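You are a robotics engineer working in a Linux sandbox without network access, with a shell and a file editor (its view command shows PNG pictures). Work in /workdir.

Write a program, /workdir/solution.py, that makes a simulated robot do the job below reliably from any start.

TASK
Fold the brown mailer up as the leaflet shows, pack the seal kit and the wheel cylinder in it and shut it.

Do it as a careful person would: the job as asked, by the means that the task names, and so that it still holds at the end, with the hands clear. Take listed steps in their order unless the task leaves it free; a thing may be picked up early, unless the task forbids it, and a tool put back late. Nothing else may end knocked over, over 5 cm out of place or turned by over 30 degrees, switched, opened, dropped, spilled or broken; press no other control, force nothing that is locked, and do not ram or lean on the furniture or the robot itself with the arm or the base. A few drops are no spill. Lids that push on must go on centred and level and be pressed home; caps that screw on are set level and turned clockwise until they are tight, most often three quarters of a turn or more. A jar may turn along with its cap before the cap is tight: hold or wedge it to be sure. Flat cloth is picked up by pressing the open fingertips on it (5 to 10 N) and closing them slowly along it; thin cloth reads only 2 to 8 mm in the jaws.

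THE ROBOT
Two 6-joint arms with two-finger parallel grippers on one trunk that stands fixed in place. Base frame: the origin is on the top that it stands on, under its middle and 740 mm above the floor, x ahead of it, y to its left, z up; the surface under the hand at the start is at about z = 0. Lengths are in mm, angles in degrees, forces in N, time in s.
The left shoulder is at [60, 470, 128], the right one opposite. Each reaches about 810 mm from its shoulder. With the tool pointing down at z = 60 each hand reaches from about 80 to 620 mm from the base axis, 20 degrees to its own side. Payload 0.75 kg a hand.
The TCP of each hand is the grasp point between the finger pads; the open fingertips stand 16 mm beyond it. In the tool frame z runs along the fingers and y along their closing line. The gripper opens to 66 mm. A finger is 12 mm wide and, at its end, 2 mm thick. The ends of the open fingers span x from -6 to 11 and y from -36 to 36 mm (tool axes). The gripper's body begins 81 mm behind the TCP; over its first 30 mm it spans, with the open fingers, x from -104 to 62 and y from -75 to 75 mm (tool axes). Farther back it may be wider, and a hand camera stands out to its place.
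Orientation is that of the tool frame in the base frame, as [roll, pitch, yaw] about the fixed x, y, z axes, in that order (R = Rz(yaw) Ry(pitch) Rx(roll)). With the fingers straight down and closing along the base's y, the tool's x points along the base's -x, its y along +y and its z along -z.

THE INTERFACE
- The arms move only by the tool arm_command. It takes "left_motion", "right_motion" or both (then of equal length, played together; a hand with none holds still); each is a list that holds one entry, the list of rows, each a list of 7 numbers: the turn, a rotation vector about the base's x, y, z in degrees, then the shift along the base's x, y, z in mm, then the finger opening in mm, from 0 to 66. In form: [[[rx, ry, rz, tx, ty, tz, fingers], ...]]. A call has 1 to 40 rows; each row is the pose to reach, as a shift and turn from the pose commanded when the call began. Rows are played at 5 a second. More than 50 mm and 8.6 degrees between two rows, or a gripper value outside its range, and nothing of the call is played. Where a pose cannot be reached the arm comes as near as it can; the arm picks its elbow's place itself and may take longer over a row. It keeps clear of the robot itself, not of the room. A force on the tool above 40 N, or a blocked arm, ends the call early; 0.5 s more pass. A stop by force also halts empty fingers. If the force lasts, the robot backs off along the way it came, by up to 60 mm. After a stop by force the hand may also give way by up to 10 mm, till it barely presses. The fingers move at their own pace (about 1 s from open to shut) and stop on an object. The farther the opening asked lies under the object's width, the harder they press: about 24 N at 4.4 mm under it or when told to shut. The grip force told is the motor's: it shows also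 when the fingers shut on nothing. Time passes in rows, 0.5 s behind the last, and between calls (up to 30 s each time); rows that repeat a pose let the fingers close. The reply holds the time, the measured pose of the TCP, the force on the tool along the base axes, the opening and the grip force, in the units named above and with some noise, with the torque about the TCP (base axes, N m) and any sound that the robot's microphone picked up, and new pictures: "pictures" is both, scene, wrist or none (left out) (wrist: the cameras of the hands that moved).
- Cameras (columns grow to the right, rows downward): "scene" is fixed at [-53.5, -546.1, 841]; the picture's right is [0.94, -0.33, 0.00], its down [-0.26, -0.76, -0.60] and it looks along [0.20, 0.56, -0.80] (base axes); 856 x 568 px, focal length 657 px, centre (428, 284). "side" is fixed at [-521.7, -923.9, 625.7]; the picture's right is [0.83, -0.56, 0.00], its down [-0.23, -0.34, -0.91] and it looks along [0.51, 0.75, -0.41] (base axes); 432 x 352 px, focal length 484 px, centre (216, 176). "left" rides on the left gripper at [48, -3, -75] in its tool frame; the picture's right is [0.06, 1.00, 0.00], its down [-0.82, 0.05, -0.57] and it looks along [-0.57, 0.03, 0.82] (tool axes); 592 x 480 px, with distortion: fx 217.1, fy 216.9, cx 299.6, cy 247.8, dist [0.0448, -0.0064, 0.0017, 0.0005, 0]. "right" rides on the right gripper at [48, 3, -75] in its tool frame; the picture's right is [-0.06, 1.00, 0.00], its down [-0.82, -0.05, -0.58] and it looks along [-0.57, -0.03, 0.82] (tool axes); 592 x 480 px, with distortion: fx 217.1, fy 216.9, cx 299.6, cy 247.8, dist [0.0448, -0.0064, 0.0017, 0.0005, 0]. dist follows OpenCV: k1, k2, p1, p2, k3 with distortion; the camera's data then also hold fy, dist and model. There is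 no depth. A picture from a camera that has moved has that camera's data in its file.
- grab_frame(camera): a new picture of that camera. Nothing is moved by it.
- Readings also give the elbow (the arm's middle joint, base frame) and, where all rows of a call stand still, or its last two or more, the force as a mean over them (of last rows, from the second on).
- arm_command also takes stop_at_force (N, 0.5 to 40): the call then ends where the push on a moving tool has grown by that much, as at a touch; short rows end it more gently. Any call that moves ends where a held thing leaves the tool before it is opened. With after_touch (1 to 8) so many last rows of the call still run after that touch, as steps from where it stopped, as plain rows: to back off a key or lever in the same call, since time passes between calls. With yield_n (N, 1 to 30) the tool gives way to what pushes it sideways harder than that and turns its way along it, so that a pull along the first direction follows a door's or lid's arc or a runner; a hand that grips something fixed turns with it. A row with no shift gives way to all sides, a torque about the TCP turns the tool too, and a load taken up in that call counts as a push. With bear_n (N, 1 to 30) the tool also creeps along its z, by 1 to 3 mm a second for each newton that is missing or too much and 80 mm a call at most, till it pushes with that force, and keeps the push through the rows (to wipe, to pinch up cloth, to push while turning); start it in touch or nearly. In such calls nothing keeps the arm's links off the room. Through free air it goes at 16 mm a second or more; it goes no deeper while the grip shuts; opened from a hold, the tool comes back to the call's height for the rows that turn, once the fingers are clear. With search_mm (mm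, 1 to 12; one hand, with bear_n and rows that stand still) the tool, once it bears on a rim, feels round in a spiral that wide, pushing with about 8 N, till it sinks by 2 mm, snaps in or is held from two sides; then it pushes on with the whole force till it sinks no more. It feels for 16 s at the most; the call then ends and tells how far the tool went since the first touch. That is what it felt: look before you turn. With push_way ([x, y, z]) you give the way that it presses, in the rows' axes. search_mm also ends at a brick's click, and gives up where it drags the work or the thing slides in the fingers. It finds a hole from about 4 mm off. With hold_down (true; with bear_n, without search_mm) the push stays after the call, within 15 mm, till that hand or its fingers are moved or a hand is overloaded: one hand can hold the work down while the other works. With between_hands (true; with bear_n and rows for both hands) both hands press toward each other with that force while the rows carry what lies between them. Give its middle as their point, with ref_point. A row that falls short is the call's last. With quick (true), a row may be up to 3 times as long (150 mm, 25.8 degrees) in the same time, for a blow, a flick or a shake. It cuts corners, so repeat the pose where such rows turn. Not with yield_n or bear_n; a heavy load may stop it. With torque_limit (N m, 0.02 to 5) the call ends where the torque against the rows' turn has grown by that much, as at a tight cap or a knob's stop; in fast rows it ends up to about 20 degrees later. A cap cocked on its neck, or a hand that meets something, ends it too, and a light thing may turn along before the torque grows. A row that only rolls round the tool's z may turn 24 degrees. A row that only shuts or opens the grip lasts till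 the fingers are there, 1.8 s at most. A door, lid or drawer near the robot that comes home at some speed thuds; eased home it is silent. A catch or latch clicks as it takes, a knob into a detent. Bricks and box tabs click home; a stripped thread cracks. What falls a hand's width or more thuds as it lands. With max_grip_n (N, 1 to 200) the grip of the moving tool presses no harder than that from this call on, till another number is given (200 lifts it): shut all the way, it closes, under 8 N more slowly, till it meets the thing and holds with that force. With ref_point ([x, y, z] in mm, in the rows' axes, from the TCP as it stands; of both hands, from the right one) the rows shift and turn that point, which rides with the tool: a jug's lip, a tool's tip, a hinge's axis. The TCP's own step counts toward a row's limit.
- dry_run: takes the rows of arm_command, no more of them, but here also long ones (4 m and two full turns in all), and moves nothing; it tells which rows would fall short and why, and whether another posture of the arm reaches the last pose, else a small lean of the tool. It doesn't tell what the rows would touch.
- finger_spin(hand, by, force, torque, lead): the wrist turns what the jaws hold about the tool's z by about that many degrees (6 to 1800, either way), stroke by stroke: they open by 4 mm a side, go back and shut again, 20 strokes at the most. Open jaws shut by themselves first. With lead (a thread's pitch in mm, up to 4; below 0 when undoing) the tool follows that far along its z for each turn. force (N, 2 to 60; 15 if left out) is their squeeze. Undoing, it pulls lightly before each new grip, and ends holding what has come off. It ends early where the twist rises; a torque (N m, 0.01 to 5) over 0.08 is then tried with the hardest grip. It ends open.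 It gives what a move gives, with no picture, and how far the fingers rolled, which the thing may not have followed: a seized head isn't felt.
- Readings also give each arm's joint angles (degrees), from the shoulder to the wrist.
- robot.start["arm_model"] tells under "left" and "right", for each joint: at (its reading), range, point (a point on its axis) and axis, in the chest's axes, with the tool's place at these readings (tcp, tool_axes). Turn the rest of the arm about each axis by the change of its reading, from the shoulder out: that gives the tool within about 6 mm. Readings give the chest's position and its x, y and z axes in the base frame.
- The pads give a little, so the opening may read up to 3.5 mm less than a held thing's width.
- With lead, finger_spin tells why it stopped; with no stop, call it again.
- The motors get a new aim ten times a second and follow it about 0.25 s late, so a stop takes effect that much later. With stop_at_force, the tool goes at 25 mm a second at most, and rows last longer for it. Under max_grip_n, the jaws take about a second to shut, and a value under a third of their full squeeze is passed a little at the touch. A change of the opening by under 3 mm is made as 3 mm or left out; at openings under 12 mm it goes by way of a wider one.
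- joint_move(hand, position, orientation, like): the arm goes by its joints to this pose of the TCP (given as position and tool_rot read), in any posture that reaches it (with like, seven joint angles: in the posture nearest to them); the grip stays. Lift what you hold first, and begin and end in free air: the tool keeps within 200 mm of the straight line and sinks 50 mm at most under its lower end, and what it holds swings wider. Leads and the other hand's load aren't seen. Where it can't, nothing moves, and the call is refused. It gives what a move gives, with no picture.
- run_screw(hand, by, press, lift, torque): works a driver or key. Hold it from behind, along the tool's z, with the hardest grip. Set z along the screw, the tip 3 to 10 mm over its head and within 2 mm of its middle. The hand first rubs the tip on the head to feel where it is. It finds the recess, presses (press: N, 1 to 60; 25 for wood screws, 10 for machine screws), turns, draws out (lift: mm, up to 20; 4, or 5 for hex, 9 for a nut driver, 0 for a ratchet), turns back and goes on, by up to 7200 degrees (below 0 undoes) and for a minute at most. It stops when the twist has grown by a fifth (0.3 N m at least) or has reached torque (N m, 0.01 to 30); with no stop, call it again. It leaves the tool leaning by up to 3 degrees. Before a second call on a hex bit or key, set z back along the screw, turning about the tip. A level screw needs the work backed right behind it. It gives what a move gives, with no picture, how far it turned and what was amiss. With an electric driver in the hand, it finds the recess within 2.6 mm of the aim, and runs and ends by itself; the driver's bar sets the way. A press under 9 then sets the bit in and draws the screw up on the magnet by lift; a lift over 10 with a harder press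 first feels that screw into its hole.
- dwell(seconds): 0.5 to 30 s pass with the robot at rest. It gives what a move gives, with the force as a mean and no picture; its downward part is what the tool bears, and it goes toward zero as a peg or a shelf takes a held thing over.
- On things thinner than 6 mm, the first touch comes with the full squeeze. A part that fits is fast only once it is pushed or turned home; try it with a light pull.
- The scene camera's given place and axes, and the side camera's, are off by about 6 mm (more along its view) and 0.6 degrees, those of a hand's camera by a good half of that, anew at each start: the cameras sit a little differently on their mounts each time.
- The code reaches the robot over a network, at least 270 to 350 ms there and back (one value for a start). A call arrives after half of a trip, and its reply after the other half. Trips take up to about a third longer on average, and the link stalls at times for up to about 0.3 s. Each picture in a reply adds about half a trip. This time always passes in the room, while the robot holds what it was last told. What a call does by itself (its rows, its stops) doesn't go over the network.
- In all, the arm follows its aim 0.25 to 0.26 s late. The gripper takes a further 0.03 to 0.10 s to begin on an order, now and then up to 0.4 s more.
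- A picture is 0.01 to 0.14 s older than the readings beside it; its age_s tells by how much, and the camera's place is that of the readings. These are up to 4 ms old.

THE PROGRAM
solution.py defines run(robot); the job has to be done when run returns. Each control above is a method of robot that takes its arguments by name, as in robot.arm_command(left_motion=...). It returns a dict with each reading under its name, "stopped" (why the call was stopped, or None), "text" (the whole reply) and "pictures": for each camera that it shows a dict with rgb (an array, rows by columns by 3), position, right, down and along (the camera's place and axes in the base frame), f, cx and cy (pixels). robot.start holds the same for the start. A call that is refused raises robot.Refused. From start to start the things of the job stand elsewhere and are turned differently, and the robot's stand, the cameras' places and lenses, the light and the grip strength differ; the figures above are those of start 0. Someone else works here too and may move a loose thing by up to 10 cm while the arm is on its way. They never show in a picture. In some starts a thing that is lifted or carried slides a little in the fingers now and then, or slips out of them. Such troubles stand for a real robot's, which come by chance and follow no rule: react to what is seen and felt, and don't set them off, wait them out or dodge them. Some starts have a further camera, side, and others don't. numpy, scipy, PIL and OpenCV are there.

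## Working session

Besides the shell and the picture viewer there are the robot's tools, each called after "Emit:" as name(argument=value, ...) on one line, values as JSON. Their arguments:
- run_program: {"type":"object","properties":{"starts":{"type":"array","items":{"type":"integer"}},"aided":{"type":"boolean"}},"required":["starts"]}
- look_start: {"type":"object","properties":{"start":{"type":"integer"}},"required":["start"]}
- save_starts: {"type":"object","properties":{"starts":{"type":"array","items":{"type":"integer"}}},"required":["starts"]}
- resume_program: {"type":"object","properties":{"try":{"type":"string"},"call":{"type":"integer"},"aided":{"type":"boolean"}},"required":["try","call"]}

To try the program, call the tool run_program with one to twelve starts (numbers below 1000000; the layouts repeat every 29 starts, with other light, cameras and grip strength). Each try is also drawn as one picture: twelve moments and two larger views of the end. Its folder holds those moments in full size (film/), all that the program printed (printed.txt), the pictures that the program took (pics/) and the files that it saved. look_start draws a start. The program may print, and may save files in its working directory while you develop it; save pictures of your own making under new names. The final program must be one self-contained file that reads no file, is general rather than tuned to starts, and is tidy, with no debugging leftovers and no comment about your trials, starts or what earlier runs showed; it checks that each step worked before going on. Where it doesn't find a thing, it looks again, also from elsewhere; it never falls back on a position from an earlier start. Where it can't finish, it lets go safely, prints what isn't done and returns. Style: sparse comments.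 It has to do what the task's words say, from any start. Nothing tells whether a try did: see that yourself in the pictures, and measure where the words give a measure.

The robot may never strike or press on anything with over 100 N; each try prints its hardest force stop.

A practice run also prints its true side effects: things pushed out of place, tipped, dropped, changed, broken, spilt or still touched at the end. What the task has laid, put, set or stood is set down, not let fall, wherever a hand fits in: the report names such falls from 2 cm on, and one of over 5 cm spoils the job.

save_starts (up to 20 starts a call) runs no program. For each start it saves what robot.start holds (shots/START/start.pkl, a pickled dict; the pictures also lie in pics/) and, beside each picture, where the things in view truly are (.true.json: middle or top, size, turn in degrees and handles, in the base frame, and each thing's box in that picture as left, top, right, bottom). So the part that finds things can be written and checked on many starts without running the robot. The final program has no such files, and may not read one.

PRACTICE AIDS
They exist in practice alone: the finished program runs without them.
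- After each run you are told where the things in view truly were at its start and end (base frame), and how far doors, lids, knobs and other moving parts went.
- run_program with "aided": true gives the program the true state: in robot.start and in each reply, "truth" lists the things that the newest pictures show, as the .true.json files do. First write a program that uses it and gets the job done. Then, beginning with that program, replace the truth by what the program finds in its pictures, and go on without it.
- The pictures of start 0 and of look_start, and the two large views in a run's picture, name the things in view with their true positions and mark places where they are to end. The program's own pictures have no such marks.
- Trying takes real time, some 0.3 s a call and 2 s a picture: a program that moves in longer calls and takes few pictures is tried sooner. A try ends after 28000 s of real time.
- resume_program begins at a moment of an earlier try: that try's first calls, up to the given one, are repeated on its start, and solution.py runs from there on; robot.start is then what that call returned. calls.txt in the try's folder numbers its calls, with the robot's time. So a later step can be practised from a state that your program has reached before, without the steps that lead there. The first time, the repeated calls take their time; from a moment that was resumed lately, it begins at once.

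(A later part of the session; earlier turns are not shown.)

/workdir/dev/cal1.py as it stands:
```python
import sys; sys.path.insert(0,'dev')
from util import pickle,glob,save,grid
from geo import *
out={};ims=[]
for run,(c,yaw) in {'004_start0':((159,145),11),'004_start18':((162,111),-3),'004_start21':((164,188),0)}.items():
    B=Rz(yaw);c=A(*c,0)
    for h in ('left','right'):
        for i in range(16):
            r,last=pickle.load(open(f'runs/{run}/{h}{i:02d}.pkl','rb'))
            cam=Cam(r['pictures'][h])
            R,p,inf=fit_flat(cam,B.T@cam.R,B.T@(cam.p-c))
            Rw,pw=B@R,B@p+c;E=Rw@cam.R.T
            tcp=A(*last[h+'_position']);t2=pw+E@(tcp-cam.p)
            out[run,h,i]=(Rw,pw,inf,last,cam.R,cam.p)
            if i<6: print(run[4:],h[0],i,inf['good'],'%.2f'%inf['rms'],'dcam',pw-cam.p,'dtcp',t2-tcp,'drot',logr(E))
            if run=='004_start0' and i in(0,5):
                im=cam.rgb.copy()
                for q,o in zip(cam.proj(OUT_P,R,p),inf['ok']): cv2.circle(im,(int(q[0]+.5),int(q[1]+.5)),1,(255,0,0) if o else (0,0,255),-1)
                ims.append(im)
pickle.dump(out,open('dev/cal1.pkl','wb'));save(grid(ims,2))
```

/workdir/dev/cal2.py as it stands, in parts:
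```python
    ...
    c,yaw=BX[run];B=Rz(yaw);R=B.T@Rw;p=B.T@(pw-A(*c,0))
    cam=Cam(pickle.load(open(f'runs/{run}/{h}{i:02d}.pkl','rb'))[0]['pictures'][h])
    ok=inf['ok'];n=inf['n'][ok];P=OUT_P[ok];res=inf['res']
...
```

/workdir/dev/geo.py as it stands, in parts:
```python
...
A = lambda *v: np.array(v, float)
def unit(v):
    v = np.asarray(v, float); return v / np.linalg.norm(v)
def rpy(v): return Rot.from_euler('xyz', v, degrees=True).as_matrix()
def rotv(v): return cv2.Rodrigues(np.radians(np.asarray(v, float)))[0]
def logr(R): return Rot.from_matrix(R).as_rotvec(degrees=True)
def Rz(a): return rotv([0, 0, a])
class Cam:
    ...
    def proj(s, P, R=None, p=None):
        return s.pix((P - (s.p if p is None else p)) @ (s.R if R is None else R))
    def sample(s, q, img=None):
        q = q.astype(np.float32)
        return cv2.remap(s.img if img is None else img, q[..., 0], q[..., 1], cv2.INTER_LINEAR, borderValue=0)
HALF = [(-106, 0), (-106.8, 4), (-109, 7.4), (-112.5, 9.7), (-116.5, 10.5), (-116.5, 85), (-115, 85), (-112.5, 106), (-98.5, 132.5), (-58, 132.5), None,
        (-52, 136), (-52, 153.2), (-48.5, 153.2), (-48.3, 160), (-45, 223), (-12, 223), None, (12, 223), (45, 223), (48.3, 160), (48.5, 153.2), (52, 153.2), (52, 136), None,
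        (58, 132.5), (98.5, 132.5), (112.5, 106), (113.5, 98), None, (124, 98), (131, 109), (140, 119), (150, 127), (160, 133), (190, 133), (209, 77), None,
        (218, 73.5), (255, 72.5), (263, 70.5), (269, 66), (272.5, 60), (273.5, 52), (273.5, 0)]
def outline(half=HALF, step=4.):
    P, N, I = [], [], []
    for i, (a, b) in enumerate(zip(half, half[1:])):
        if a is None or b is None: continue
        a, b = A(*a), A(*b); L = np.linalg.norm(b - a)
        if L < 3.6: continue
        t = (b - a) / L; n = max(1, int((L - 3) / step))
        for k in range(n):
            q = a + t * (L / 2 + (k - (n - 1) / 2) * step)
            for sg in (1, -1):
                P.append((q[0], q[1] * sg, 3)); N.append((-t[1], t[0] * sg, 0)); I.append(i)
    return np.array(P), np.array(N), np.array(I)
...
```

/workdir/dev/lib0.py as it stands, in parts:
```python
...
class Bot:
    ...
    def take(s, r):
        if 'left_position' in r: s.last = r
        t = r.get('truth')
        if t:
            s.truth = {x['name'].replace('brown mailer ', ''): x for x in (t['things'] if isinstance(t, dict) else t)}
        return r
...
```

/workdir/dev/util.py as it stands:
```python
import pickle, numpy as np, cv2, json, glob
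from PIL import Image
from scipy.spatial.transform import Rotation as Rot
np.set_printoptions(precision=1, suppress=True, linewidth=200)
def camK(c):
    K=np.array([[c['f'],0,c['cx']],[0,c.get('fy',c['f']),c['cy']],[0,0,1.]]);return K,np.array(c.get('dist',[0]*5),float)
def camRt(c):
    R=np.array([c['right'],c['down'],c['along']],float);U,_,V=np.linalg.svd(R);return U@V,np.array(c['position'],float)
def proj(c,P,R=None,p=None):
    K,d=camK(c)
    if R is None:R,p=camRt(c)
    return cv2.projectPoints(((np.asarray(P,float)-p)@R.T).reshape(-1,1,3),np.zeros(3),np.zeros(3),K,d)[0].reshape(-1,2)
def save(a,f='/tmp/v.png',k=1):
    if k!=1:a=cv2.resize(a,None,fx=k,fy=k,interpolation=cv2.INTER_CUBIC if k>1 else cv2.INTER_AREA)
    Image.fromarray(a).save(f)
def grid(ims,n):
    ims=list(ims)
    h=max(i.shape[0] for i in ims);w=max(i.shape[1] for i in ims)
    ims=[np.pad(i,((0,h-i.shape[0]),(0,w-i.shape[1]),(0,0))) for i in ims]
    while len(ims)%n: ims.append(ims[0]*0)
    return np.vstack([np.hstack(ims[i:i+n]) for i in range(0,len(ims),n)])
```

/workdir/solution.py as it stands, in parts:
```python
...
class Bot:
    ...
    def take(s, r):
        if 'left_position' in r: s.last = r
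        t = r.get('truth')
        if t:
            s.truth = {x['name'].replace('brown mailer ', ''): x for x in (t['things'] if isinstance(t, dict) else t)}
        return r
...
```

```bash
cd /workdir; python3 - <<'E'
s=open('dev/geo.py').read()
a=s.index('HALF = ');b=s.index('def outline')
s=s[:a]+'''HALF = [(-106, 0), (-106.8, 4), (-109, 7.4), (-112.5, 9.7), (-116.6, 10.5), (-116.6, 85), (-114.8, 85), (-113, 106.3), (-98.4, 132.3), (-58, 132.3), None,
        (-52.9, 136), (-52.9, 153.2), (-48.7, 153.2), (-48.7, 160), (-45.7, 223), (-12, 223), None, (12, 223), (45.7, 223), (48.7, 160), (48.7, 153.2), (52.9, 153.2), (52.9, 136), None,
        (58, 132.3), (98.4, 132.3), (113, 106.3), (113.5, 98), None, (124.5, 97.7), (131.8, 108.4), (141, 118), (150.7, 126), (160.3, 132.8), (189.5, 132.9), (209, 77), None,
        (218, 72.6), (255, 72.4), (263, 70), (268.5, 65.6), (272.3, 60), (274.2, 52), (274.2, 0)]
'''+s[b:]
open('dev/geo.py','w').write(s)
E
python3 dev/cal1.py >/dev/null; cat > dev/cal3.py <<'E'
import sys; sys.path.insert(0,'dev')
from util import pickle,glob,save,grid
from geo import *
np.set_printoptions(precision=1,suppress=True,linewidth=200)
out=pickle.load(open('dev/cal1.pkl','rb'))
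J6=[0,1,3,4,5,6]
def fk(m,q):
    R=np.eye(3);t=np.zeros(3);ax=[];pt=[]
    for k,j in enumerate(J6):
        a=R@unit(m['axis'][j]);p=R@A(*m['point'][j])+t;ax.append(a);pt.append(p+A(0,0,128))
        Q=rotv(a*(q[k]-m['at'][j]));R=Q@R;t=Q@(t-p)+p
    return R@A(*m['tcp'])+t+A(0,0,128),R@np.array(m['tool_axes']).T,np.array(ax),np.array(pt)
for run in ('004_start0','004_start18','004_start21'):
    st=pickle.load(open(f'shots/{run[9:]}/start.pkl','rb'))
    for h in ('left','right'):
        m=st['arm_model'][h];print(run,h);qp=None
        for i in range(16):
            Rw,pw,inf,last,Rc,pc=out[run,h,i]
            q=np.array(last[h+'_joint angles'])[J6];p,R,ax,pt=fk(m,q)
            tcp=A(*last[h+'_position']);E=Rw@Rc.T;t2=pw+E@(tcp-pc)
            J=np.r_[np.cross(ax,tcp-pt).T*np.pi/180,ax.T]
            dq=np.linalg.solve(J,np.r_[t2-tcp,logr(E)])
            if qp is not None and inf['good']>100 and run!='004_start18':print(i,'fkerr',p-tcp,'dtcp',t2-tcp,'dq',dq,'dir',np.round(q-qp).astype(int))
            qp=q
E
python3 dev/cal3.py | cut -c1-150
```

```text
004_start0 left
1 fkerr [-0.2  0.2  0.1] dtcp [-0.4 -4.7  0.7] dq [ 2.1  0.2 -0.4 -3.5 -0.5  0.2] dir [ -6  23 -14   6  13  64]
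2 fkerr [-0.  -0.2 -0.5] dtcp [-1.3 -4.9  1.2] dq [ 2.2  0.2 -0.1 -4.2 -0.9  0.9] dir [  9 -13  11  -2 -14 -44]
3 fkerr [-0.2 -0.  -0. ] dtcp [ 1.2 -4.1  0.2] dq [ 2.   0.3 -0.4 -3.  -0.5 -0.2] dir [-8  5 -6  3 22 58]
4 fkerr [-0.1 -0.1  0.3] dtcp [-0.9 -5.8  1.9] dq [ 2.3  0.5 -0.5 -3.7 -0.2  0.7] dir [ 10 -11  14 -11 -20   6]
5 fkerr [-0.1  0.2 -0. ] dtcp [ 2.1 -3.8 -0.2] dq [ 1.9  0.4 -0.5 -2.8 -0.5 -0.5] dir [-12  13 -24  12  35 -19]
6 fkerr [-0.4  0.2 -0.3] dtcp [-0.1 -3.7  0.7] dq [ 2.1 -0.  -0.1 -3.6 -0.9  0.5] dir [ -1  -1  15   2 -30 -43]
7 fkerr [-0.1 -0.1  0. ] dtcp [ 1.9 -4.8  0.2] dq [ 1.7  0.7 -0.9 -2.8 -0.2 -0.6] dir [  4   2 -12  -4  20  83]
8 fkerr [ 0.2  0.1 -0.5] dtcp [-0.8 -5.1  2. ] dq [ 2.7  0.5 -0.6 -4.3 -0.3  1.4] dir [  6 -21  20  -1 -23 -32]
9 fkerr [ 0.1 -0.1 -0.5] dtcp [ 1.6 -4.4 -0.6] dq [ 1.6  0.6 -0.7 -2.7 -0.3 -0.8] dir [ -7  31 -37   0  39  21]
10 fkerr [0.  0.1 0.1] dtcp [ 1.1 -4.5 -0.6] dq [ 1.7  0.5 -0.7 -2.8 -0.3 -0.7] dir [  0   6  -6   1   3 -30]
11 fkerr [ 0.4 -0.   0. ] dtcp [-0.  -5.3  1. ] dq [ 2.   0.6 -0.7 -3.3 -0.3  0. ] dir [ 10 -25  28  -2 -30  35]
13 fkerr [ 0.1  0.2 -0.5] dtcp [-2.9 -6.9  2.3] dq [ 2.1  0.5 -0.7 -4.   0.2  0.8] dir [  7   0   1 -13 -19  25]
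14 fkerr [-0.3 -0.  -0.2] dtcp [ 1.7 -4.8 -1. ] dq [ 1.5  0.7 -1.  -2.6 -0.1 -0.8] dir [ -2  16 -23  17  41  13]
004_start0 right
1 fkerr [ 0.2 -0.3 -0.1] dtcp [ 2.4 -2.  -1.6] dq [-0.1  0.2 -0.1 -0.4  0.4 -4.2] dir [  1  -6  21  -4 -11 -44]
2 fkerr [ 0.6 -0.1 -0.3] dtcp [ 2.9 -1.9 -1.4] dq [-0.2  2.  -3.8 -0.4  2.3 -4.6] dir [  1  10 -24   0  14  14]
3 fkerr [ 0.1  0.1 -0.3] dtcp [ 2.4 -1.2 -1.1] dq [-0.1  1.7 -3.2 -0.4  1.9 -4.2] dir [ -5  -2   3   8   2 -28]
4 fkerr [-0.2  0.2  0.5] dtcp [ 1.8 -2.9 -2. ] dq [-0.3 -0.   0.3  0.2  0.4 -4.6] dir [  0 -32  62   7 -54 -68]
5 fkerr [-0.1 -0.  -0.5] dtcp [ 2.6 -2.  -1.7] dq [-0.2  0.1  0.  -0.3  0.3 -4.2] dir [  4  20 -42 -10  41  68]
6 fkerr [-0.1  0.2 -0.3] dtcp [ 1.7 -2.4 -2.2] dq [-0.2 -0.1  0.4  0.1  0.2 -4.4] dir [ -1  -8  15   3 -22 -59]
7 fkerr [-0.4  0.  -0.3] dtcp [ 3.1 -2.3 -2. ] dq [-0.2  0.1  0.2 -0.5  0.2 -4.3] dir [  6  -7  15 -20   7 120]
8 fkerr [ 0.1 -0.1  0.7] dtcp [ 2.4 -2.6 -2.2] dq [-0.3 -0.   0.3 -0.2  0.1 -4.3] dir [ -3 -12  19   0 -27 -38]
9 fkerr [0.2 0.  0.4] dtcp [ 2.6 -1.9 -2.2] dq [-0.1  0.   0.3 -0.4  0.1 -4.2] dir [  4  24 -49   7  42   7]
10 fkerr [ 0.6 -0.3  0. ] dtcp [ 1.9 -1.7 -2. ] dq [-0.1 -0.4  1.  -0.4 -0.2 -4.2] dir [ -2  11 -21   4   8 -15]
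11 fkerr [ 0.2 -0.1 -0.6] dtcp [ 1.6 -2.4 -2.3] dq [-0.1  0.   0.2 -0.3  0.3 -4.2] dir [ -2 -16  46   2 -41 -33]
12 fkerr [-0.4  0.   0.5] dtcp [ 1.4 -2.9 -2.3] dq [-0.4  0.   0.3  0.4  0.4 -4.6] dir [-10 -12  21  27 -13 -79]
14 fkerr [ 0.  -0.2 -0.6] dtcp [ 2.8 -2.4 -2.1] dq [-0.2  0.   0.3 -0.4  0.2 -4.2] dir [  7  -8  10   1   0 -12]
15 fkerr [ 0.2 -0.1 -0.3] dtcp [ 2.2 -1.7 -1.4] dq [-0.2  0.5 -0.8 -0.   0.8 -4.2] dir [-14  24 -43  28  23 -96]
004_start18 left
004_start18 right
004_start21 left
2 fkerr [-0.2 -0.3 -0.3] dtcp [ 0.7 -1.1  0.7] dq [ 0.2 -0.5  0.6 -0.6 -1.4  1.3] dir [  9 -16  13  -1 -12 -44]
3 fkerr [0.  0.1 0.1] dtcp [-3.4 -0.8  0. ] dq [ 1.4 -1.2  1.3 -1.2 -1.6  2.9] dir [-10   8  -9   1  22  56]
5 fkerr [ 0.3 -0.4  0.2] dtcp [-2.3  0.1  0. ] dq [ 1.1 -1.2  1.2 -1.1 -1.4  2.6] dir [-10  16 -26   9  34 -16]
6 fkerr [-0.2 -0.  -0. ] dtcp [-0.2  0.5 -0.2] dq [ 0.4 -0.8  1.  -0.9 -1.6  1.7] dir [ -1  -1  14   4 -29 -44]
7 fkerr [0.2 0.1 0.4] dtcp [-4.8 -2.7 -0.2] dq [ 1.8 -1.   1.1 -1.2 -1.6  3.3] dir [  4   1 -10  -4  19  84]
8 fkerr [-0.1  0.4 -0.4] dtcp [-3.4 -0.5 -0.8] dq [ 1.6 -1.1  1.3 -1.6 -1.8  3.3] dir [  3 -23  20   2 -20 -36]
9 fkerr [-0.2  0.2  0. ] dtcp [-4.3 -1.9 -0.1] dq [ 1.4 -1.1  1.3 -1.1 -1.7  2.9] dir [ -3  33 -37  -4  36  26]
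10 fkerr [0.  0.1 0.3] dtcp [-2.8 -0.3  0.1] dq [ 1.  -1.2  1.4 -1.1 -1.7  2.6] dir [  1   5  -5   1   3 -30]
11 fkerr [ 0.4  0.3 -0.3] dtcp [-5.  -2.3 -0.1] dq [ 1.9 -0.9  1.1 -1.6 -1.7  3.7] dir [  9 -27  28   0 -28  32]
12 fkerr [ 0.  -0.  -0.5] dtcp [-4.  -0.4 -0.5] dq [ 1.3 -1.3  1.7 -1.2 -2.   2.7] dir [-14  11   1   0  -4 -28]
13 fkerr [-0.1 -0.2  0.2] dtcp [-7.1 -3.6 -0.2] dq [ 1.8 -0.7  1.4 -2.4 -2.   4.2] dir [ 10   0   3 -13 -19  29]
14 fkerr [ 0.2 -0.2  0.3] dtcp [-5.7 -3.4 -0.2] dq [ 1.8 -0.9  1.  -1.1 -1.7  3.2] dir [ -3  14 -21  16  40  13]
15 fkerr [ 0.2  0.  -0. ] dtcp [-1.   0.4  0.1] dq [ 0.7 -1.   1.2 -1.  -1.6  2.1] dir [  2  -1   5   0  -7 -71]
004_start21 right
1 fkerr [-0.4 -0.  -0.1] dtcp [-1.1 -3.6  5.9] dq [ 1.  -0.9  0.8 -2.8  0.6  2.8] dir [  2  -6  22  -6 -12 -44]
2 fkerr [-0.2  0.4 -0.1] dtcp [-3.  -5.9  5.4] dq [  1.  -30.2  59.9  -2.1 -29.1   6.5] dir [  1  11 -25   0  15  14]
3 fkerr [0.1 0.3 0.4] dtcp [ 0.1 -4.8  4.9] dq [ 0.8 -1.4  1.6 -2.8  0.3  2.8] dir [ -6  -7  10   8   0 -32]
4 fkerr [0.4 0.2 0.1] dtcp [ 1.8 -3.7  2.7] dq [ 0.4 -0.4 -0.3 -2.7  1.2  2.2] dir [  0 -29  58   5 -53 -66]
5 fkerr [-0.1 -0.1 -0.1] dtcp [ 0.8 -4.4  5.5] dq [ 0.8 -0.8  0.4 -2.8  0.9  2.7] dir [  3  22 -46  -7  44  65]
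6 fkerr [0.1 0.1 0.5] dtcp [ 2.6 -4.4  4.1] dq [ 0.5 -0.5 -0.1 -2.8  1.1  2.3] dir [ -2 -10  18   2 -24 -59]
8 fkerr [ 0.3 -0.4 -0.8] dtcp [-2.4 -3.2  4.1] dq [ 0.9 -0.8  0.5 -2.7  0.8  2.7] dir [ -3 -13  20   1 -26 -39]
9 fkerr [-0.4 -0.2  0.2] dtcp [-1.9 -4.1  5.9] dq [ 1.  -1.   1.  -2.8  0.5  3. ] dir [  3  27 -54   6  44   8]
10 fkerr [-0.1 -0.2 -0.5] dtcp [-2.1 -7.4  4.3] dq [  0.9 -18.2  35.6  -2.5 -16.9   5.2] dir [ -2  10 -19   3   8 -11]
11 fkerr [0.2 0.1 0.5] dtcp [-0.6 -4.5  3.9] dq [ 0.7 -0.9  0.8 -2.8  0.6  2.5] dir [ -2 -19  50   1 -43 -32]
12 fkerr [ 0.1 -0.2 -0.6] dtcp [ 0.9 -3.5  1. ] dq [ 0.3 -0.2 -0.4 -2.8  1.3  2.2] dir [-10 -14  25  25 -15 -76]
13 fkerr [-0.2  0.  -0.4] dtcp [-4.  -1.   5.8] dq [ 1.4 -0.5  0.1 -3.   0.8  3.2] dir [  7  12 -29 -34  36 149]
14 fkerr [ 0.4 -0.1  0.5] dtcp [-1.7 -2.1  6.4] dq [ 1.1 -0.5 -0.1 -2.7  1.   2.8] dir [  8  -4   2   1   3 -12]
15 fkerr [ 0.3  0.  -0.9] dtcp [ 3.7 -5.4  1.9] dq [ 0.4 -1.2  1.5 -2.9  0.3  2.3] dir [ -16   25  -46   28   25 -104]
```

```bash
cd /workdir
cat > /tmp/a.py <<'E'
import sys; sys.path.insert(0,'dev')
from util import pickle,glob,save,grid
from geo import *
ims=[]
for n,ax in (('f0',0),('f1',1),('f2',1)):
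    r,last=pickle.load(open(f'runs/003_start21/{n}.pkl','rb'));cam=Cam(r['pictures']['right'])
    R=rpy(last['left_tool_rot']);p=A(*last['left_position'])
    a,z=np.meshgrid(np.arange(-150,100,.6) if ax==0 else np.arange(-110,110,.6),np.arange(-260,40,.6))
    P=np.zeros(a.shape+(3,));P[...,ax]=a;P[...,2]=z
    im=cam.sample(cam.proj(P@R.T+p),cam.rgb)
    im=(255*(im/255.)**.6).astype(np.uint8)
    for x in range(-140,110,20):
        k=int((x-a[0,0])/.6);cv2.line(im,(k,0),(k,8),(255,0,0));cv2.putText(im,str(x),(k-8,20),0,.3,(255,0,0))
        for y in range(-260,40,20): cv2.circle(im,(k,int((y+260)/.6)),1,(255,0,0),-1)
    for y in range(-240,40,20): cv2.putText(im,str(y),(0,int((y+260)/.6)),0,.3,(255,0,0))
    ims.append(im)
save(grid(ims,3),k=1.15)
E
python3 /tmp/a.py
```

```text
(no output)
```

View /tmp/v.png

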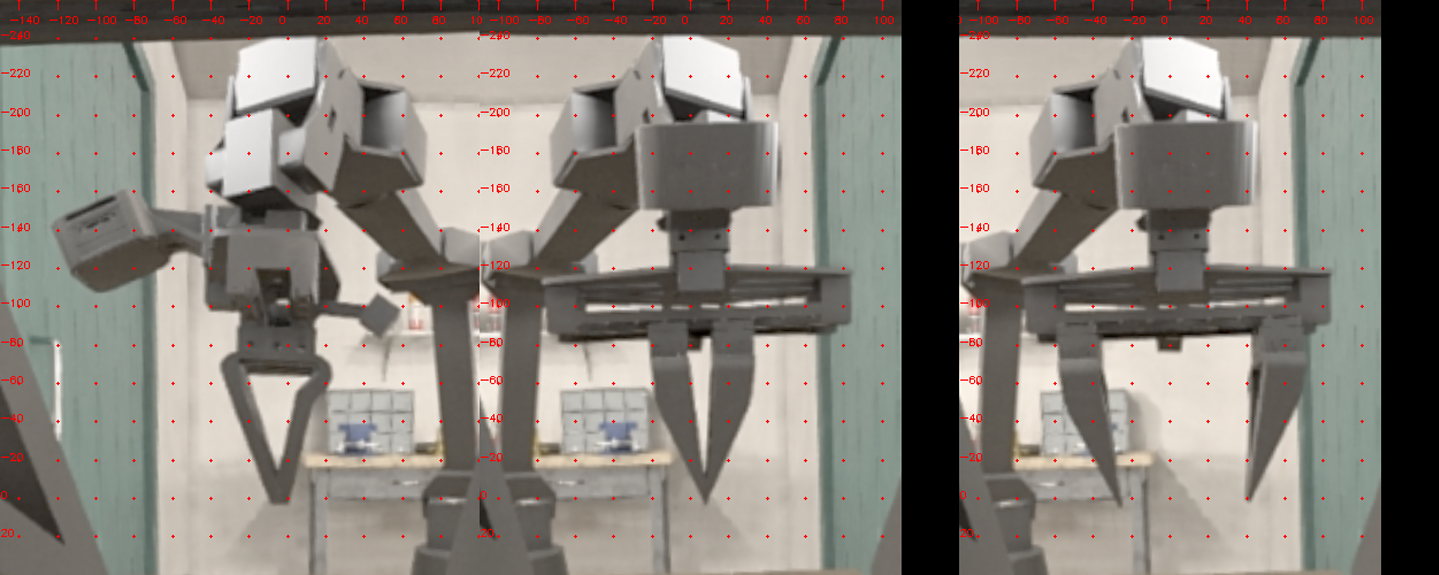

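```bash
cd /workdir
cat > dev/arm.py <<'E'
def frame(z, x):
    z = unit(z); x = unit(np.asarray(x, float) - z * np.dot(x, z))
    return np.column_stack([x, np.cross(z, x), z])
DOWN = frame([0, 0, -1], [-1, 0, 0])
def aim(heading, tilt, roll=0):
    """Fingers lean by tilt from straight down toward heading; at roll 0 they close across that heading."""
    return Rz(heading) @ rotv([0, -tilt, 0]) @ Rz(roll) @ DOWN
JOINTS = [0, 1, 3, 4, 5, 6]
TIP = A(2., 0, 16)
class Kin:
    def __init__(s, m, chest):
        s.q0 = A(*m['at'])[JOINTS]; s.range = np.array(m['range'], float)[JOINTS]
        s.axis = [unit(m['axis'][j]) for j in JOINTS]; s.point = [A(*m['point'][j]) + chest for j in JOINTS]
        s.tcp = A(*m['tcp']) + chest
        U, _, V = np.linalg.svd(np.array(m['tool_axes'], float).T); s.tool = U @ V
    def fk(s, q, full=False):
        R, t, ax, pt = np.eye(3), np.zeros(3), [], []
        for a0, p0, d in zip(s.axis, s.point, q - s.q0):
            a, p = R @ a0, R @ p0 + t; ax.append(a); pt.append(p)
            Q = rotv(a * d); R = Q @ R; t = Q @ (t - p) + p
        p, R = R @ s.tcp + t, R @ s.tool
        if not full: return p, R
        ax, pt = np.array(ax), np.array(pt)
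        return p, R, np.r_[np.radians(np.cross(ax, p - pt)).T, ax.T], pt
    def ik(s, p, R, q):
        W = A(1, 1, 1, 3, 3, 3)
        for _ in range(60):
            p1, R1, J, _ = s.fk(q, True)
            e = np.r_[p - p1, np.degrees(cv2.Rodrigues(R @ R1.T)[0].ravel())] * W
            if np.abs(e).max() < .02: break
            J = J * W[:, None]; d = np.linalg.solve(J.T @ J + np.eye(6) * .01, J.T @ e)
            q = np.clip(q + d * min(1, 15 / np.abs(d).max()), *s.range.T)
        return q, np.abs(e).max()
class Hand:
    def __init__(s, bot, name):
        s.bot, s.name = bot, name
        s.kin = Kin(bot.last['arm_model'][name], A(0, 0, round(bot.last['chest position'][2])))
        s.dq = np.zeros(6); s.cmd = s.read(); s.lag = np.zeros(6)
        s.grip = float(np.clip(round(s.width()), 0, 66))
    def get(s, k): return np.array(s.bot.last[s.name + '_' + k], float)
    def width(s): return float(s.get('gripper_width'))
    def q(s): return s.get('joint angles')[JOINTS]
    def read(s): return s.get('position'), rpy(s.get('tool_rot'))
    def true(s):
        (p, R), (p0, R0), (p1, R1) = s.read(), s.kin.fk(s.q()), s.kin.fk(s.q() + s.dq)
        return p + p1 - p0, R1 @ R0.T @ R
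    def tip(s, off=TIP):
        p, R = s.true(); return p + R @ off
    def to_cmd(s, p, R, q):
        q, err = s.kin.ik(p, R, q)
        if err > 1: log('UNREACHABLE', s.name, p, q, err)
        p1, R1 = s.kin.fk(q - s.dq)
        return p1 - s.lag[:3], rotv(-s.lag[3:]) @ R1, q
    def from_cmd(s):
        q, _ = s.kin.ik(s.cmd[0] + s.lag[:3], rotv(s.lag[3:]) @ s.cmd[1], s.q())
        return (*s.kin.fk(q + s.dq), q + s.dq)
    def error(s):
        p, R = s.read(); return np.r_[p - s.cmd[0], logr(R @ s.cmd[1].T)]
    def rows(s, way, speed, turn, off):
        p, R, q = s.from_cmd(); p = p + R @ off; g = s.grip; out = []
        for w in way:
            w = (*w, None, None)
            p1 = p if w[0] is None else np.asarray(w[0], float); R1 = R if w[1] is None else w[1]; g1 = g if w[2] is None else w[2]
            d = logr(R1 @ R.T)
            n = max(1, int(np.ceil(max(np.linalg.norm(p1 - p) / speed, np.linalg.norm(d) / turn) - 1e-3)))
            for k in range(1, n + 1):
                Rk = rotv(d * k / n) @ R
                pc, Rc, q = s.to_cmd(p + (p1 - p) * k / n - Rk @ off, Rk, q)
                out.append((pc, Rc, g + (g1 - g) * k / n))
            p, R, g = p1, R1, g1
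        return out
LOG = open('log.txt', 'w')
np.set_printoptions(precision=1, suppress=True, linewidth=200)
def log(*a): print(*a, file=LOG, flush=True)
class Bot:
    def __init__(s, robot):
        s.r = robot; s.last = robot.start; s.truth = {}; s.n = 0; s.take(robot.start)
        if 'arm_model' not in s.last: s.last = dict(s.last, arm_model=STATE['arm_model'])
        s.L, s.R = Hand(s, 'left'), Hand(s, 'right')
    def take(s, r):
        if 'left_position' in r: s.last = r
        for x in r.get('truth') or []: s.truth[x['name'].replace('brown mailer ', '')] = x
        for l in r.get('text', '').split('\n'):
            if l and not l.startswith(('left', 'right', 'time_s', 'chest', 'taken')): log('  >>', l[:200])
        return r
    def call(s, name, **a):
        s.n += 1
        return s.take(getattr(s.r, name)(**a))
    def go(s, ways, speed=30, turn=7, hold=0, off=TIP, **kw):
        rows = {h: h.rows(w, speed, turn, off[h] if isinstance(off, dict) else off) for h, w in ways.items()}
        n = max(len(v) for v in rows.values()) + hold
        for v in rows.values(): v += [v[-1]] * (n - len(v))
        for i in range(0, n, 40):
            a = dict(kw)
            for h, v in rows.items():
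                p0, R0 = h.cmd
                a[h.name + '_motion'] = [[[*map(float, logr(R @ R0.T)), *map(float, p - p0), float(g)] for p, R, g in v[i:i + 40]]]
            r = s.call('arm_command', **a)
            for h, v in rows.items():
                p, R, h.grip = v[min(i + 40, n) - 1]; h.cmd = p, R
                if r['stopped'] or 'bear_n' in kw: h.cmd = h.read(); h.lag[:] = 0
            if r['stopped']:
                log('STOPPED', r['stopped']); break
        return r
    def settle(s, goals, off=TIP, tol=1., n=3):
        for _ in range(n):
            bad = {h: [g] for h, g in goals.items() if np.linalg.norm(h.tip(off) - g[0]) > tol}
            if not bad: break
            for h in bad: h.lag = h.error()
            s.go(bad, off=off, hold=1)
E
cat > dev/dbg.py <<'E'
import pickle
def show(b, tag, *hs, off=TIP):
    for h in hs or (b.L, b.R):
        log(b.n, tag, h.name[0], 'tip', BOX[1].T @ (h.tip(off) - BOX[0]), 'err', h.error()[:3] - h.lag[:3], 'F', h.get('force'), 'w', h.width())
BOX = [A(0, 0, 0), np.eye(3)]
def short(n): return ''.join(w[0] for w in n.split()) if n not in ('lid',) else n
def peek(b, tag, cams=('scene',)):
    b.truth = {}
    for c in cams:
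        r = b.call('grab_frame', camera=c)
        pickle.dump((r, b.last), open('%03d_%s_%s.pkl' % (b.n, tag, c), 'wb'))
    m = b.truth.get('brown mailer')
    log(b.n, tag, 't', b.last['time_s'], m and (m['centre'], m['yaw'] + 90, m['tilt']), {short(k): int(v['now']) for k, v in b.truth.items() if abs(v.get('now', 0)) >= 1})
    if m and m['tilt'] < 3: BOX[:] = A(*m['centre'][:2], 0), Rz(m['yaw'] + 90)
def W(*p): return BOX[0] + BOX[1] @ A(*p)
def O(*a): return BOX[1] @ aim(*a)
E
cat > dev/e3.py <<'E'
def run(robot):
    b = Bot(robot); L, R = b.L, b.R
    L.dq = A(2.0, .4, -.5, -3.3, -.4, .2); R.dq = A(-.2, 0, .3, -.3, .25, -4.3)
    peek(b, 'start')
    LO = A(2, 33, 16)
    Rr = O(90, 55, 90)
    log('lower finger', (Rr @ LO)[2], (Rr @ (LO * [1, -1, 1]))[2])
    if (Rr @ LO)[2] > (Rr @ (LO * [1, -1, 1]))[2]: LO = LO * [1, -1, 1]
    b.go({L: [(W(0, 40, 60), O(-90, 20), 0), (W(0, 40, 15),)], R: [(W(28, -240, 60), Rr), (W(28, -236, 14),)]}, off={L: TIP, R: LO}, hold=1)
    b.settle({L: (W(0, 40, 12), O(-90, 20))}); b.settle({R: (W(28, -233, 10), Rr)}, off=LO)
    show(b, 'above', L); show(b, 'above', R, off=LO)
    b.go({L: [(None,)]}, hold=5, bear_n=8, hold_down=True, push_way=[0, 0, -1]); show(b, 'held', L)
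    for z in (7, 4, 2, 0, -2, -4):
        b.go({R: [(W(28, -233, z),)]}, off=LO, hold=1); show(b, 'down %d' % z, R, off=LO)
    peek(b, 'down', ('right',))
    for v in (-228, -224, -220, -216, -210, -200):
        b.go({R: [(W(28, v, -3),)]}, off=LO, hold=1); show(b, 'in %d' % v, R, off=LO)
    peek(b, 'in', ('right', 'scene')); show(b, 'held', L)
    b.go({R: [(W(28, -195, 25),)]}, off=LO, hold=1, speed=8); show(b, 'up', R, off=LO)
    peek(b, 'up', ('right', 'scene'))
    b.go({R: [(W(28, -160, 60),)]}, off=LO, hold=1, speed=8); show(b, 'up', R, off=LO)
    peek(b, 'up', ('right', 'scene'))
E
cat > b.sh <<'E'
#!/bin/bash
cd /workdir; cat dev/geo.py dev/arm.py dev/dbg.py "$@" > solution.py; python3 -m py_compile solution.py
E
cat > v.py <<'E'
#!/usr/bin/env python3
"""v.py [run] pattern... : montage of saved pkl pictures of a run (default newest)"""
import sys,os; sys.path.insert(0,'/workdir/dev')
from util import *
a=sys.argv[1:]
runs=sorted(glob.glob('/workdir/runs/*'),key=os.path.getmtime)
run=runs[-1]
if a and a[0].startswith('@'): run=sorted(glob.glob('/workdir/runs/'+a.pop(0)[1:]+'*'))[0]
W=420;n=3
while a and a[0][:2] in('w=','n='):
    k=a.pop(0)
    if k[0]=='w':W=int(k[2:])
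    else:n=int(k[2:])
fs=[f for p in a for f in sorted(glob.glob(f'{run}/*{p}*.pkl'))]
ims=[]
for f in fs:
    r,last=pickle.load(open(f,'rb'))
    for k,c in r['pictures'].items():
        im=c['rgb']
        if k in('scene','side'):
            m=[t for t in r.get('truth') or [] if t['name']=='brown mailer']
            ctr=np.array(m[0]['centre'] if m else [200,100,0.])+[20,0,50]
            q=proj(c,[ctr])[0];s=230*c['f']/np.linalg.norm(ctr-c['position'])
            M=np.array([[W/2/s,0,W/2-q[0]*W/2/s],[0,W/2/s,W*.405-q[1]*W/2/s]])
            im=cv2.warpAffine(im,M,(W,int(W*.81)),flags=cv2.INTER_CUBIC)
        else: im=cv2.resize(im[::-1,::-1],(W,int(W*.81)),interpolation=cv2.INTER_AREA)
        im=np.ascontiguousarray(im);cv2.putText(im,os.path.basename(f)[:-4],(3,14),0,.5,(255,0,0),1);ims.append(im)
save(grid(ims,min(n,len(ims))))
E
chmod +x b.sh v.py; ./b.sh dev/e3.py
```

```text
(no output)
```

Emit:
run_program(starts=[0], aided=true)

```text
start 0: the program ran to its end; ended at 36 s after 27 calls; force stops 1, the hardest at 40 N; side effects: none; picture: runs/005_start0/film.png
truly, at the start (base frame, mm): brown mailer middle [159.0, 145.0, 2.0], turned -79.0 degrees; seal kit middle [77.0, -302.0, 20.0], turned 164.0 degrees; brown mailer inside top [163.0, 146.0, 3.0], turned -79.0 degrees; wheel cylinder middle [104.0, -210.0, 25.0], turned 164.0 degrees; brown mailer right lid wing middle [341.0, 77.0, 2.0], turned to 0.0 degrees (shut 90.0, open 0.0); brown mailer right back ear middle [260.0, 55.0, 2.0], turned to 0.0 degrees (shut 90.0, open 0.0); brown mailer lid middle [322.0, 176.0, 2.0], turned to -0.0 degrees (shut 90.0, open 0.0); brown mailer tuck flap middle [399.0, 191.0, 2.0], turned to -0.0 degrees (shut 90.0, open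 0.0); brown mailer back wall middle [241.0, 161.0, 2.0], turned to -0.0 degrees (shut 90.0, open 0.0); blue shorts middle [345.0, -374.0, 33.0], its own corners (two of the hem, then the upper outer ends) [[337.0, -426.0, 1.0], [454.0, -421.0, 1.0], [468.0, -313.0, 3.0], [319.0, -286.0, 3.0]], the middle of its top edge [424.0, -358.0, 1.0], 18% lying open; box leaflet middle [577.0, 127.0, 133.0], turned -96.0 degrees; brown mailer right outer wall middle [182.0, 26.0, 2.0], turned to -0.0 degrees (shut 90.0, open 0.0); brown mailer right wall top middle [188.0, -9.0, 2.0], turned to -0.0 degrees (shut 90.0, open 0.0); brown mailer right inner wall middle [195.0, -43.0, 2.0], turned to -0.0 degrees (shut 90.0, open 0.0); brown mailer left lid wing middle [303.0, 275.0, 2.0], turned to 0.0 degrees (shut 90.0, open 0.0); brown mailer left back ear middle [220.0, 266.0, 2.0], turned to 0.0 degrees (shut 90.0, open 0.0)
truly, at the end (base frame, mm): brown mailer middle [153.0, 172.0, 2.0], turned -79.0 degrees; seal kit middle [77.0, -302.0, 20.0], turned 164.0 degrees; brown mailer inside top [157.0, 173.0, 3.0], turned -79.0 degrees; wheel cylinder middle [104.0, -210.0, 25.0], turned 164.0 degrees; brown mailer right wall top middle [182.0, 18.0, 2.0], turned to 0.1 degrees (shut 90.0, open 0.0); brown mailer back wall middle [236.0, 187.0, 2.0], turned to -0.0 degrees (shut 90.0, open 0.0); brown mailer front wall middle [71.0, 157.0, 2.0], turned to 0.2 degrees (shut 90.0, open 0.0); brown mailer right inner wall middle [188.0, -17.0, 3.0], turned to 0.1 degrees (shut 90.0, open 0.0); brown mailer right outer wall middle [176.0, 53.0, 2.0], turned to 0.7 degrees (shut 90.0, open 0.0); brown mailer left outer wall middle [131.0, 291.0, 2.0], turned to 0.0 degrees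 (shut 90.0, open 0.0); brown mailer right back ear middle [254.0, 81.0, 2.0], turned to 0.3 degrees (shut 90.0, open 0.0); brown mailer left back ear middle [215.0, 293.0, 2.0], turned to 0.0 degrees (shut 90.0, open 0.0); brown mailer left front ear middle [53.0, 263.0, 2.0], turned to 0.0 degrees (shut 90.0, open 0.0); brown mailer left wall top middle [125.0, 326.0, 2.0], turned to -0.0 degrees (shut 90.0, open 0.0); brown mailer right front ear middle [92.0, 51.0, 2.0], turned to 0.0 degrees (shut 90.0, open 0.0); brown mailer lid middle [317.0, 202.0, 2.0], turned to -0.0 degrees (shut 90.0, open 0.0)
truly, parts that move: brown mailer right lid wing turns from 90 (shut) to 0 (open) degrees: 0 at the start, 0 to 0 on the way, 0 at the end; brown mailer right back ear turns from 90 (shut) to 0 (open) degrees: 0 at the start, 0 to 0.3 on the way, 0.3 at the end; brown mailer lid turns from 90 (shut) to 0 (open) degrees: -0 at the start, -0 to -0 on the way, -0 at the end; brown mailer tuck flap turns from 90 (shut) to 0 (open) degrees: -0 at the start, -0 to -0 on the way, -0 at the end; brown mailer back wall turns from 90 (shut) to 0 (open) degrees: -0 at the start, -0 to -0 on the way, -0 at the end; brown mailer right outer wall turns from 90 (shut) to 0 (open) degrees: -0 at the start, -0 to 0.7 on the way, 0.7 at the end; brown mailer right wall top turns from 90 (shut) to 0 (open) degrees: -0 at the start, -0 to 0.1 on the way, 0.1 at the end; brown mailer right inner wall turns from 90 (shut) to 0 (open) degrees: -0 at the start, -0 to 0.1 on the way, 0.1 at the end
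```

```bash
cd /workdir; cat > l.sh <<'E'
#!/bin/bash
cat $(ls -td /workdir/runs/*/ | head -1)log.txt
E
chmod +x l.sh; ./l.sh; ./v.py down in_ up_r
```

```text
1 start t 0.0 ([159.0, 145.0, 2.0], 11.0, 0) {}
lower finger -36.20924044315347 17.85479447991999
5 above l tip [-0.1 39.4 11.5] err [ 0.1 -0.6 -0.6] F [ 1.5 -1.5  7. ] w 0.0
5 above r tip [  27.9 -233.2   10.3] err [-0.1 -0.3  0.3] F [3.6 1.7 5.8] w 65.9
6 held l tip [-0.3 36.6  5.9] err [0. 0. 0.] F [ 0.7  1.1 11. ] w 0.0
7 down 7 r tip [  27.7 -233.3    6.9] err [-0.3 -0.5 -0. ] F [1.9 1.9 5.3] w 65.9
8 down 4 r tip [  27.8 -233.4    3.7] err [-0.1 -0.5 -0.3] F [1.7 0.8 5.8] w 65.9
9 down 2 r tip [  27.9 -233.7    1.6] err [ 0.  -0.8 -0.4] F [0.3 1.1 6.1] w 65.9
10 down 0 r tip [  28.1 -233.4    1.5] err [ 0.1 -0.6  1.5] F [-1.1 -1.7  9.9] w 65.6
11 down -2 r tip [  28.3 -233.     1.4] err [ 0.3 -0.3  3.4] F [-0.4 -4.5 12.7] w 65.3
12 down -4 r tip [  28.7 -232.3    1.5] err [0.5 0.3 5.5] F [-1.5 -4.8 14.8] w 65.1
13 down t 20.3 ([160.0, 142.0, 2.0], 11.0, 0) {}
14 in -228 r tip [  28.3 -229.3    1.5] err [ 0.6 -1.7  4.5] F [ -3.6 -12.8  14.8] w 64.8
15 in -224 r tip [  28.7 -228.     1.4] err [ 1.6 -4.2  4.5] F [ -5.3 -18.2  15.1] w 64.8
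16 in -220 r tip [  29.2 -224.2    1.5] err [ 2.1 -4.4  4.6] F [ -3.9 -20.1  15.1] w 64.8
17 in -216 r tip [  29.8 -221.8    1.3] err [ 3.  -5.7  4.4] F [ -5.1 -25.1  17.9] w 65.1
  >> stops so far: 1, the hardest at 40 N
  >> stopped in row 2 (right hand): the force on the tool passed its limit at 40 N (the readings are from after the stop); the commanded pose is now the measured one
STOPPED stopped in row 2 (right hand): the force on the tool passed its limit at 40 N (the readings are from after the stop); the commanded pose is now the measured one
18 in -210 r tip [  31.2 -220.2    1.9] err [0. 0. 0.] F [1.1 2.9 0.8] w 65.9
  >> stops so far: 1, the hardest at 40 N
19 in -200 r tip [  33.2 -206.4    1.9] err [ 6.3 -5.6  4.9] F [ -2.8 -18.5  11.7] w 65.6
21 in t 28.6 ([156.0, 159.0, 2.0], 12.0, 0) {}
21 held l tip [ 0.2 23.3  6.3] err [-0.5  0.9  0.4] F [-0.5  2.5  2.3] w 0.0
  >> stops so far: 1, the hardest at 40 N
22 up r tip [  24.1 -199.7   11.8] err [ -2.2  -4.5 -13.4] F [-0.5 -2.8 -7.1] w 65.9
24 up t 31.6 ([153.0, 172.0, 2.0], 11.0, 0) {}
  >> stops so far: 1, the hardest at 40 N
25 up r tip [  26.1 -163.6   46.5] err [ -0.8  -2.9 -13.6] F [-0.6 -4.1 -6.2] w 65.9
27 up t 35.3 ([153.0, 172.0, 2.0], 11.0, 0) {}
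```

View /tmp/v.png

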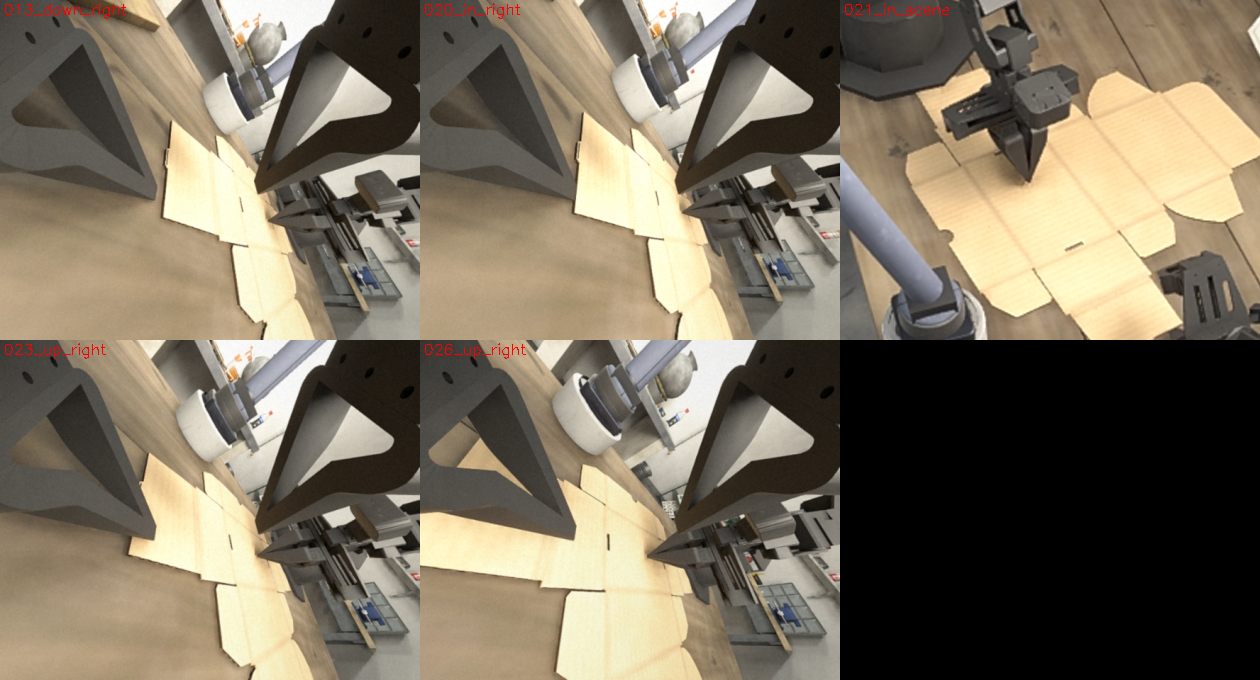

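```bash
cd /workdir
python3 - <<'E'
s=open('dev/arm.py').read()
s=s.replace("if l and not l.startswith(('left', 'right', 'time_s', 'chest', 'taken'))","if l and not l.startswith(('left', 'right', 'time_s', 'chest', 'taken', 'stops so', 'stopped in'))")
open('dev/arm.py','w').write(s)
E
cat >> dev/dbg.py <<'E'
def touch(b, h, p, R, off=TIP, extra=0.):
    """lower until the tool stops following"""
    b.go({h: [(p + A(0, 0, 9), R)]}, off=off, hold=1); b.settle({h: (p + A(0, 0, 7), R)}, off=off, tol=.5)
    h.lag = h.error()
    b.go({h: [(p + A(0, 0, -4 - extra), R)]}, off=off, hold=1, speed=4)
    return h.tip(off)[2]
E
cat > dev/e4.py <<'E'
def run(robot):
    b = Bot(robot); L, R = b.L, b.R
    L.dq = A(2.0, .4, -.5, -3.3, -.4, .2); R.dq = A(-.2, 0, .3, -.3, .25, -4.3)
    peek(b, 'start')
    Rr = O(90, 26, 90)
    b.go({L: [(W(84, 0, 80), O(-90, 30, 90), 0), (W(84, -10, 15),)], R: [(W(80, -140, 60), Rr, 0), (W(80, -140, 14),)]}, hold=1)
    touch(b, L, W(84, -10, 3), O(-90, 30, 90), extra=6); show(b, 'held', L)
    def lift(u, hinge, Lf, top, d=5, tag='', Rr=Rr):
        z0 = touch(b, R, W(u, -hinge - Lf - 5, 0), Rr); show(b, 'touch', R)
        b.go({R: [(W(u, -hinge - Lf - 5, z0 + .5),), (W(u, -hinge - Lf + d, z0 + .5),)]}, hold=1, speed=4); show(b, 'push')
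        th0 = 0
        for th in top:
            way = [(W(u, -hinge - (Lf - d) * np.cos(t), z0 + .5 + (Lf - d) * np.sin(t)),) for t in np.radians(np.arange(th0 + 5, th + 1, 5))]
            b.go({R: way}, hold=1); show(b, 'arc %d' % th); peek(b, tag + 'arc%d' % th, ('right',)); th0 = th
    lift(80, 85, 47.3, (15, 30, 45, 60), tag='ear')
    for v in (-100, -85, -65):
        b.go({R: [(W(80, v, 30),)]}, hold=1, speed=6); show(b, 'fold', R); peek(b, 'fold', ('right',))
        b.go({R: [(W(80, -140, 30),)]}, hold=1, speed=15); peek(b, 'back', ('right',))
    b.call('dwell', seconds=20); peek(b, 'later', ('right',))
    b.go({L: [(W(84, -10, 20),), (W(0, -10, 20),)], R: [(W(80, -150, 30),), (W(28, -228, 20),)]})
    touch(b, L, W(0, -10, 3), O(-90, 30, 90), extra=6); show(b, 'held', L)
    lift(28, 88.2, 134.8, (10, 20, 30, 45), tag='side')
E
./b.sh dev/e4.py
```

```text
(no output)
```

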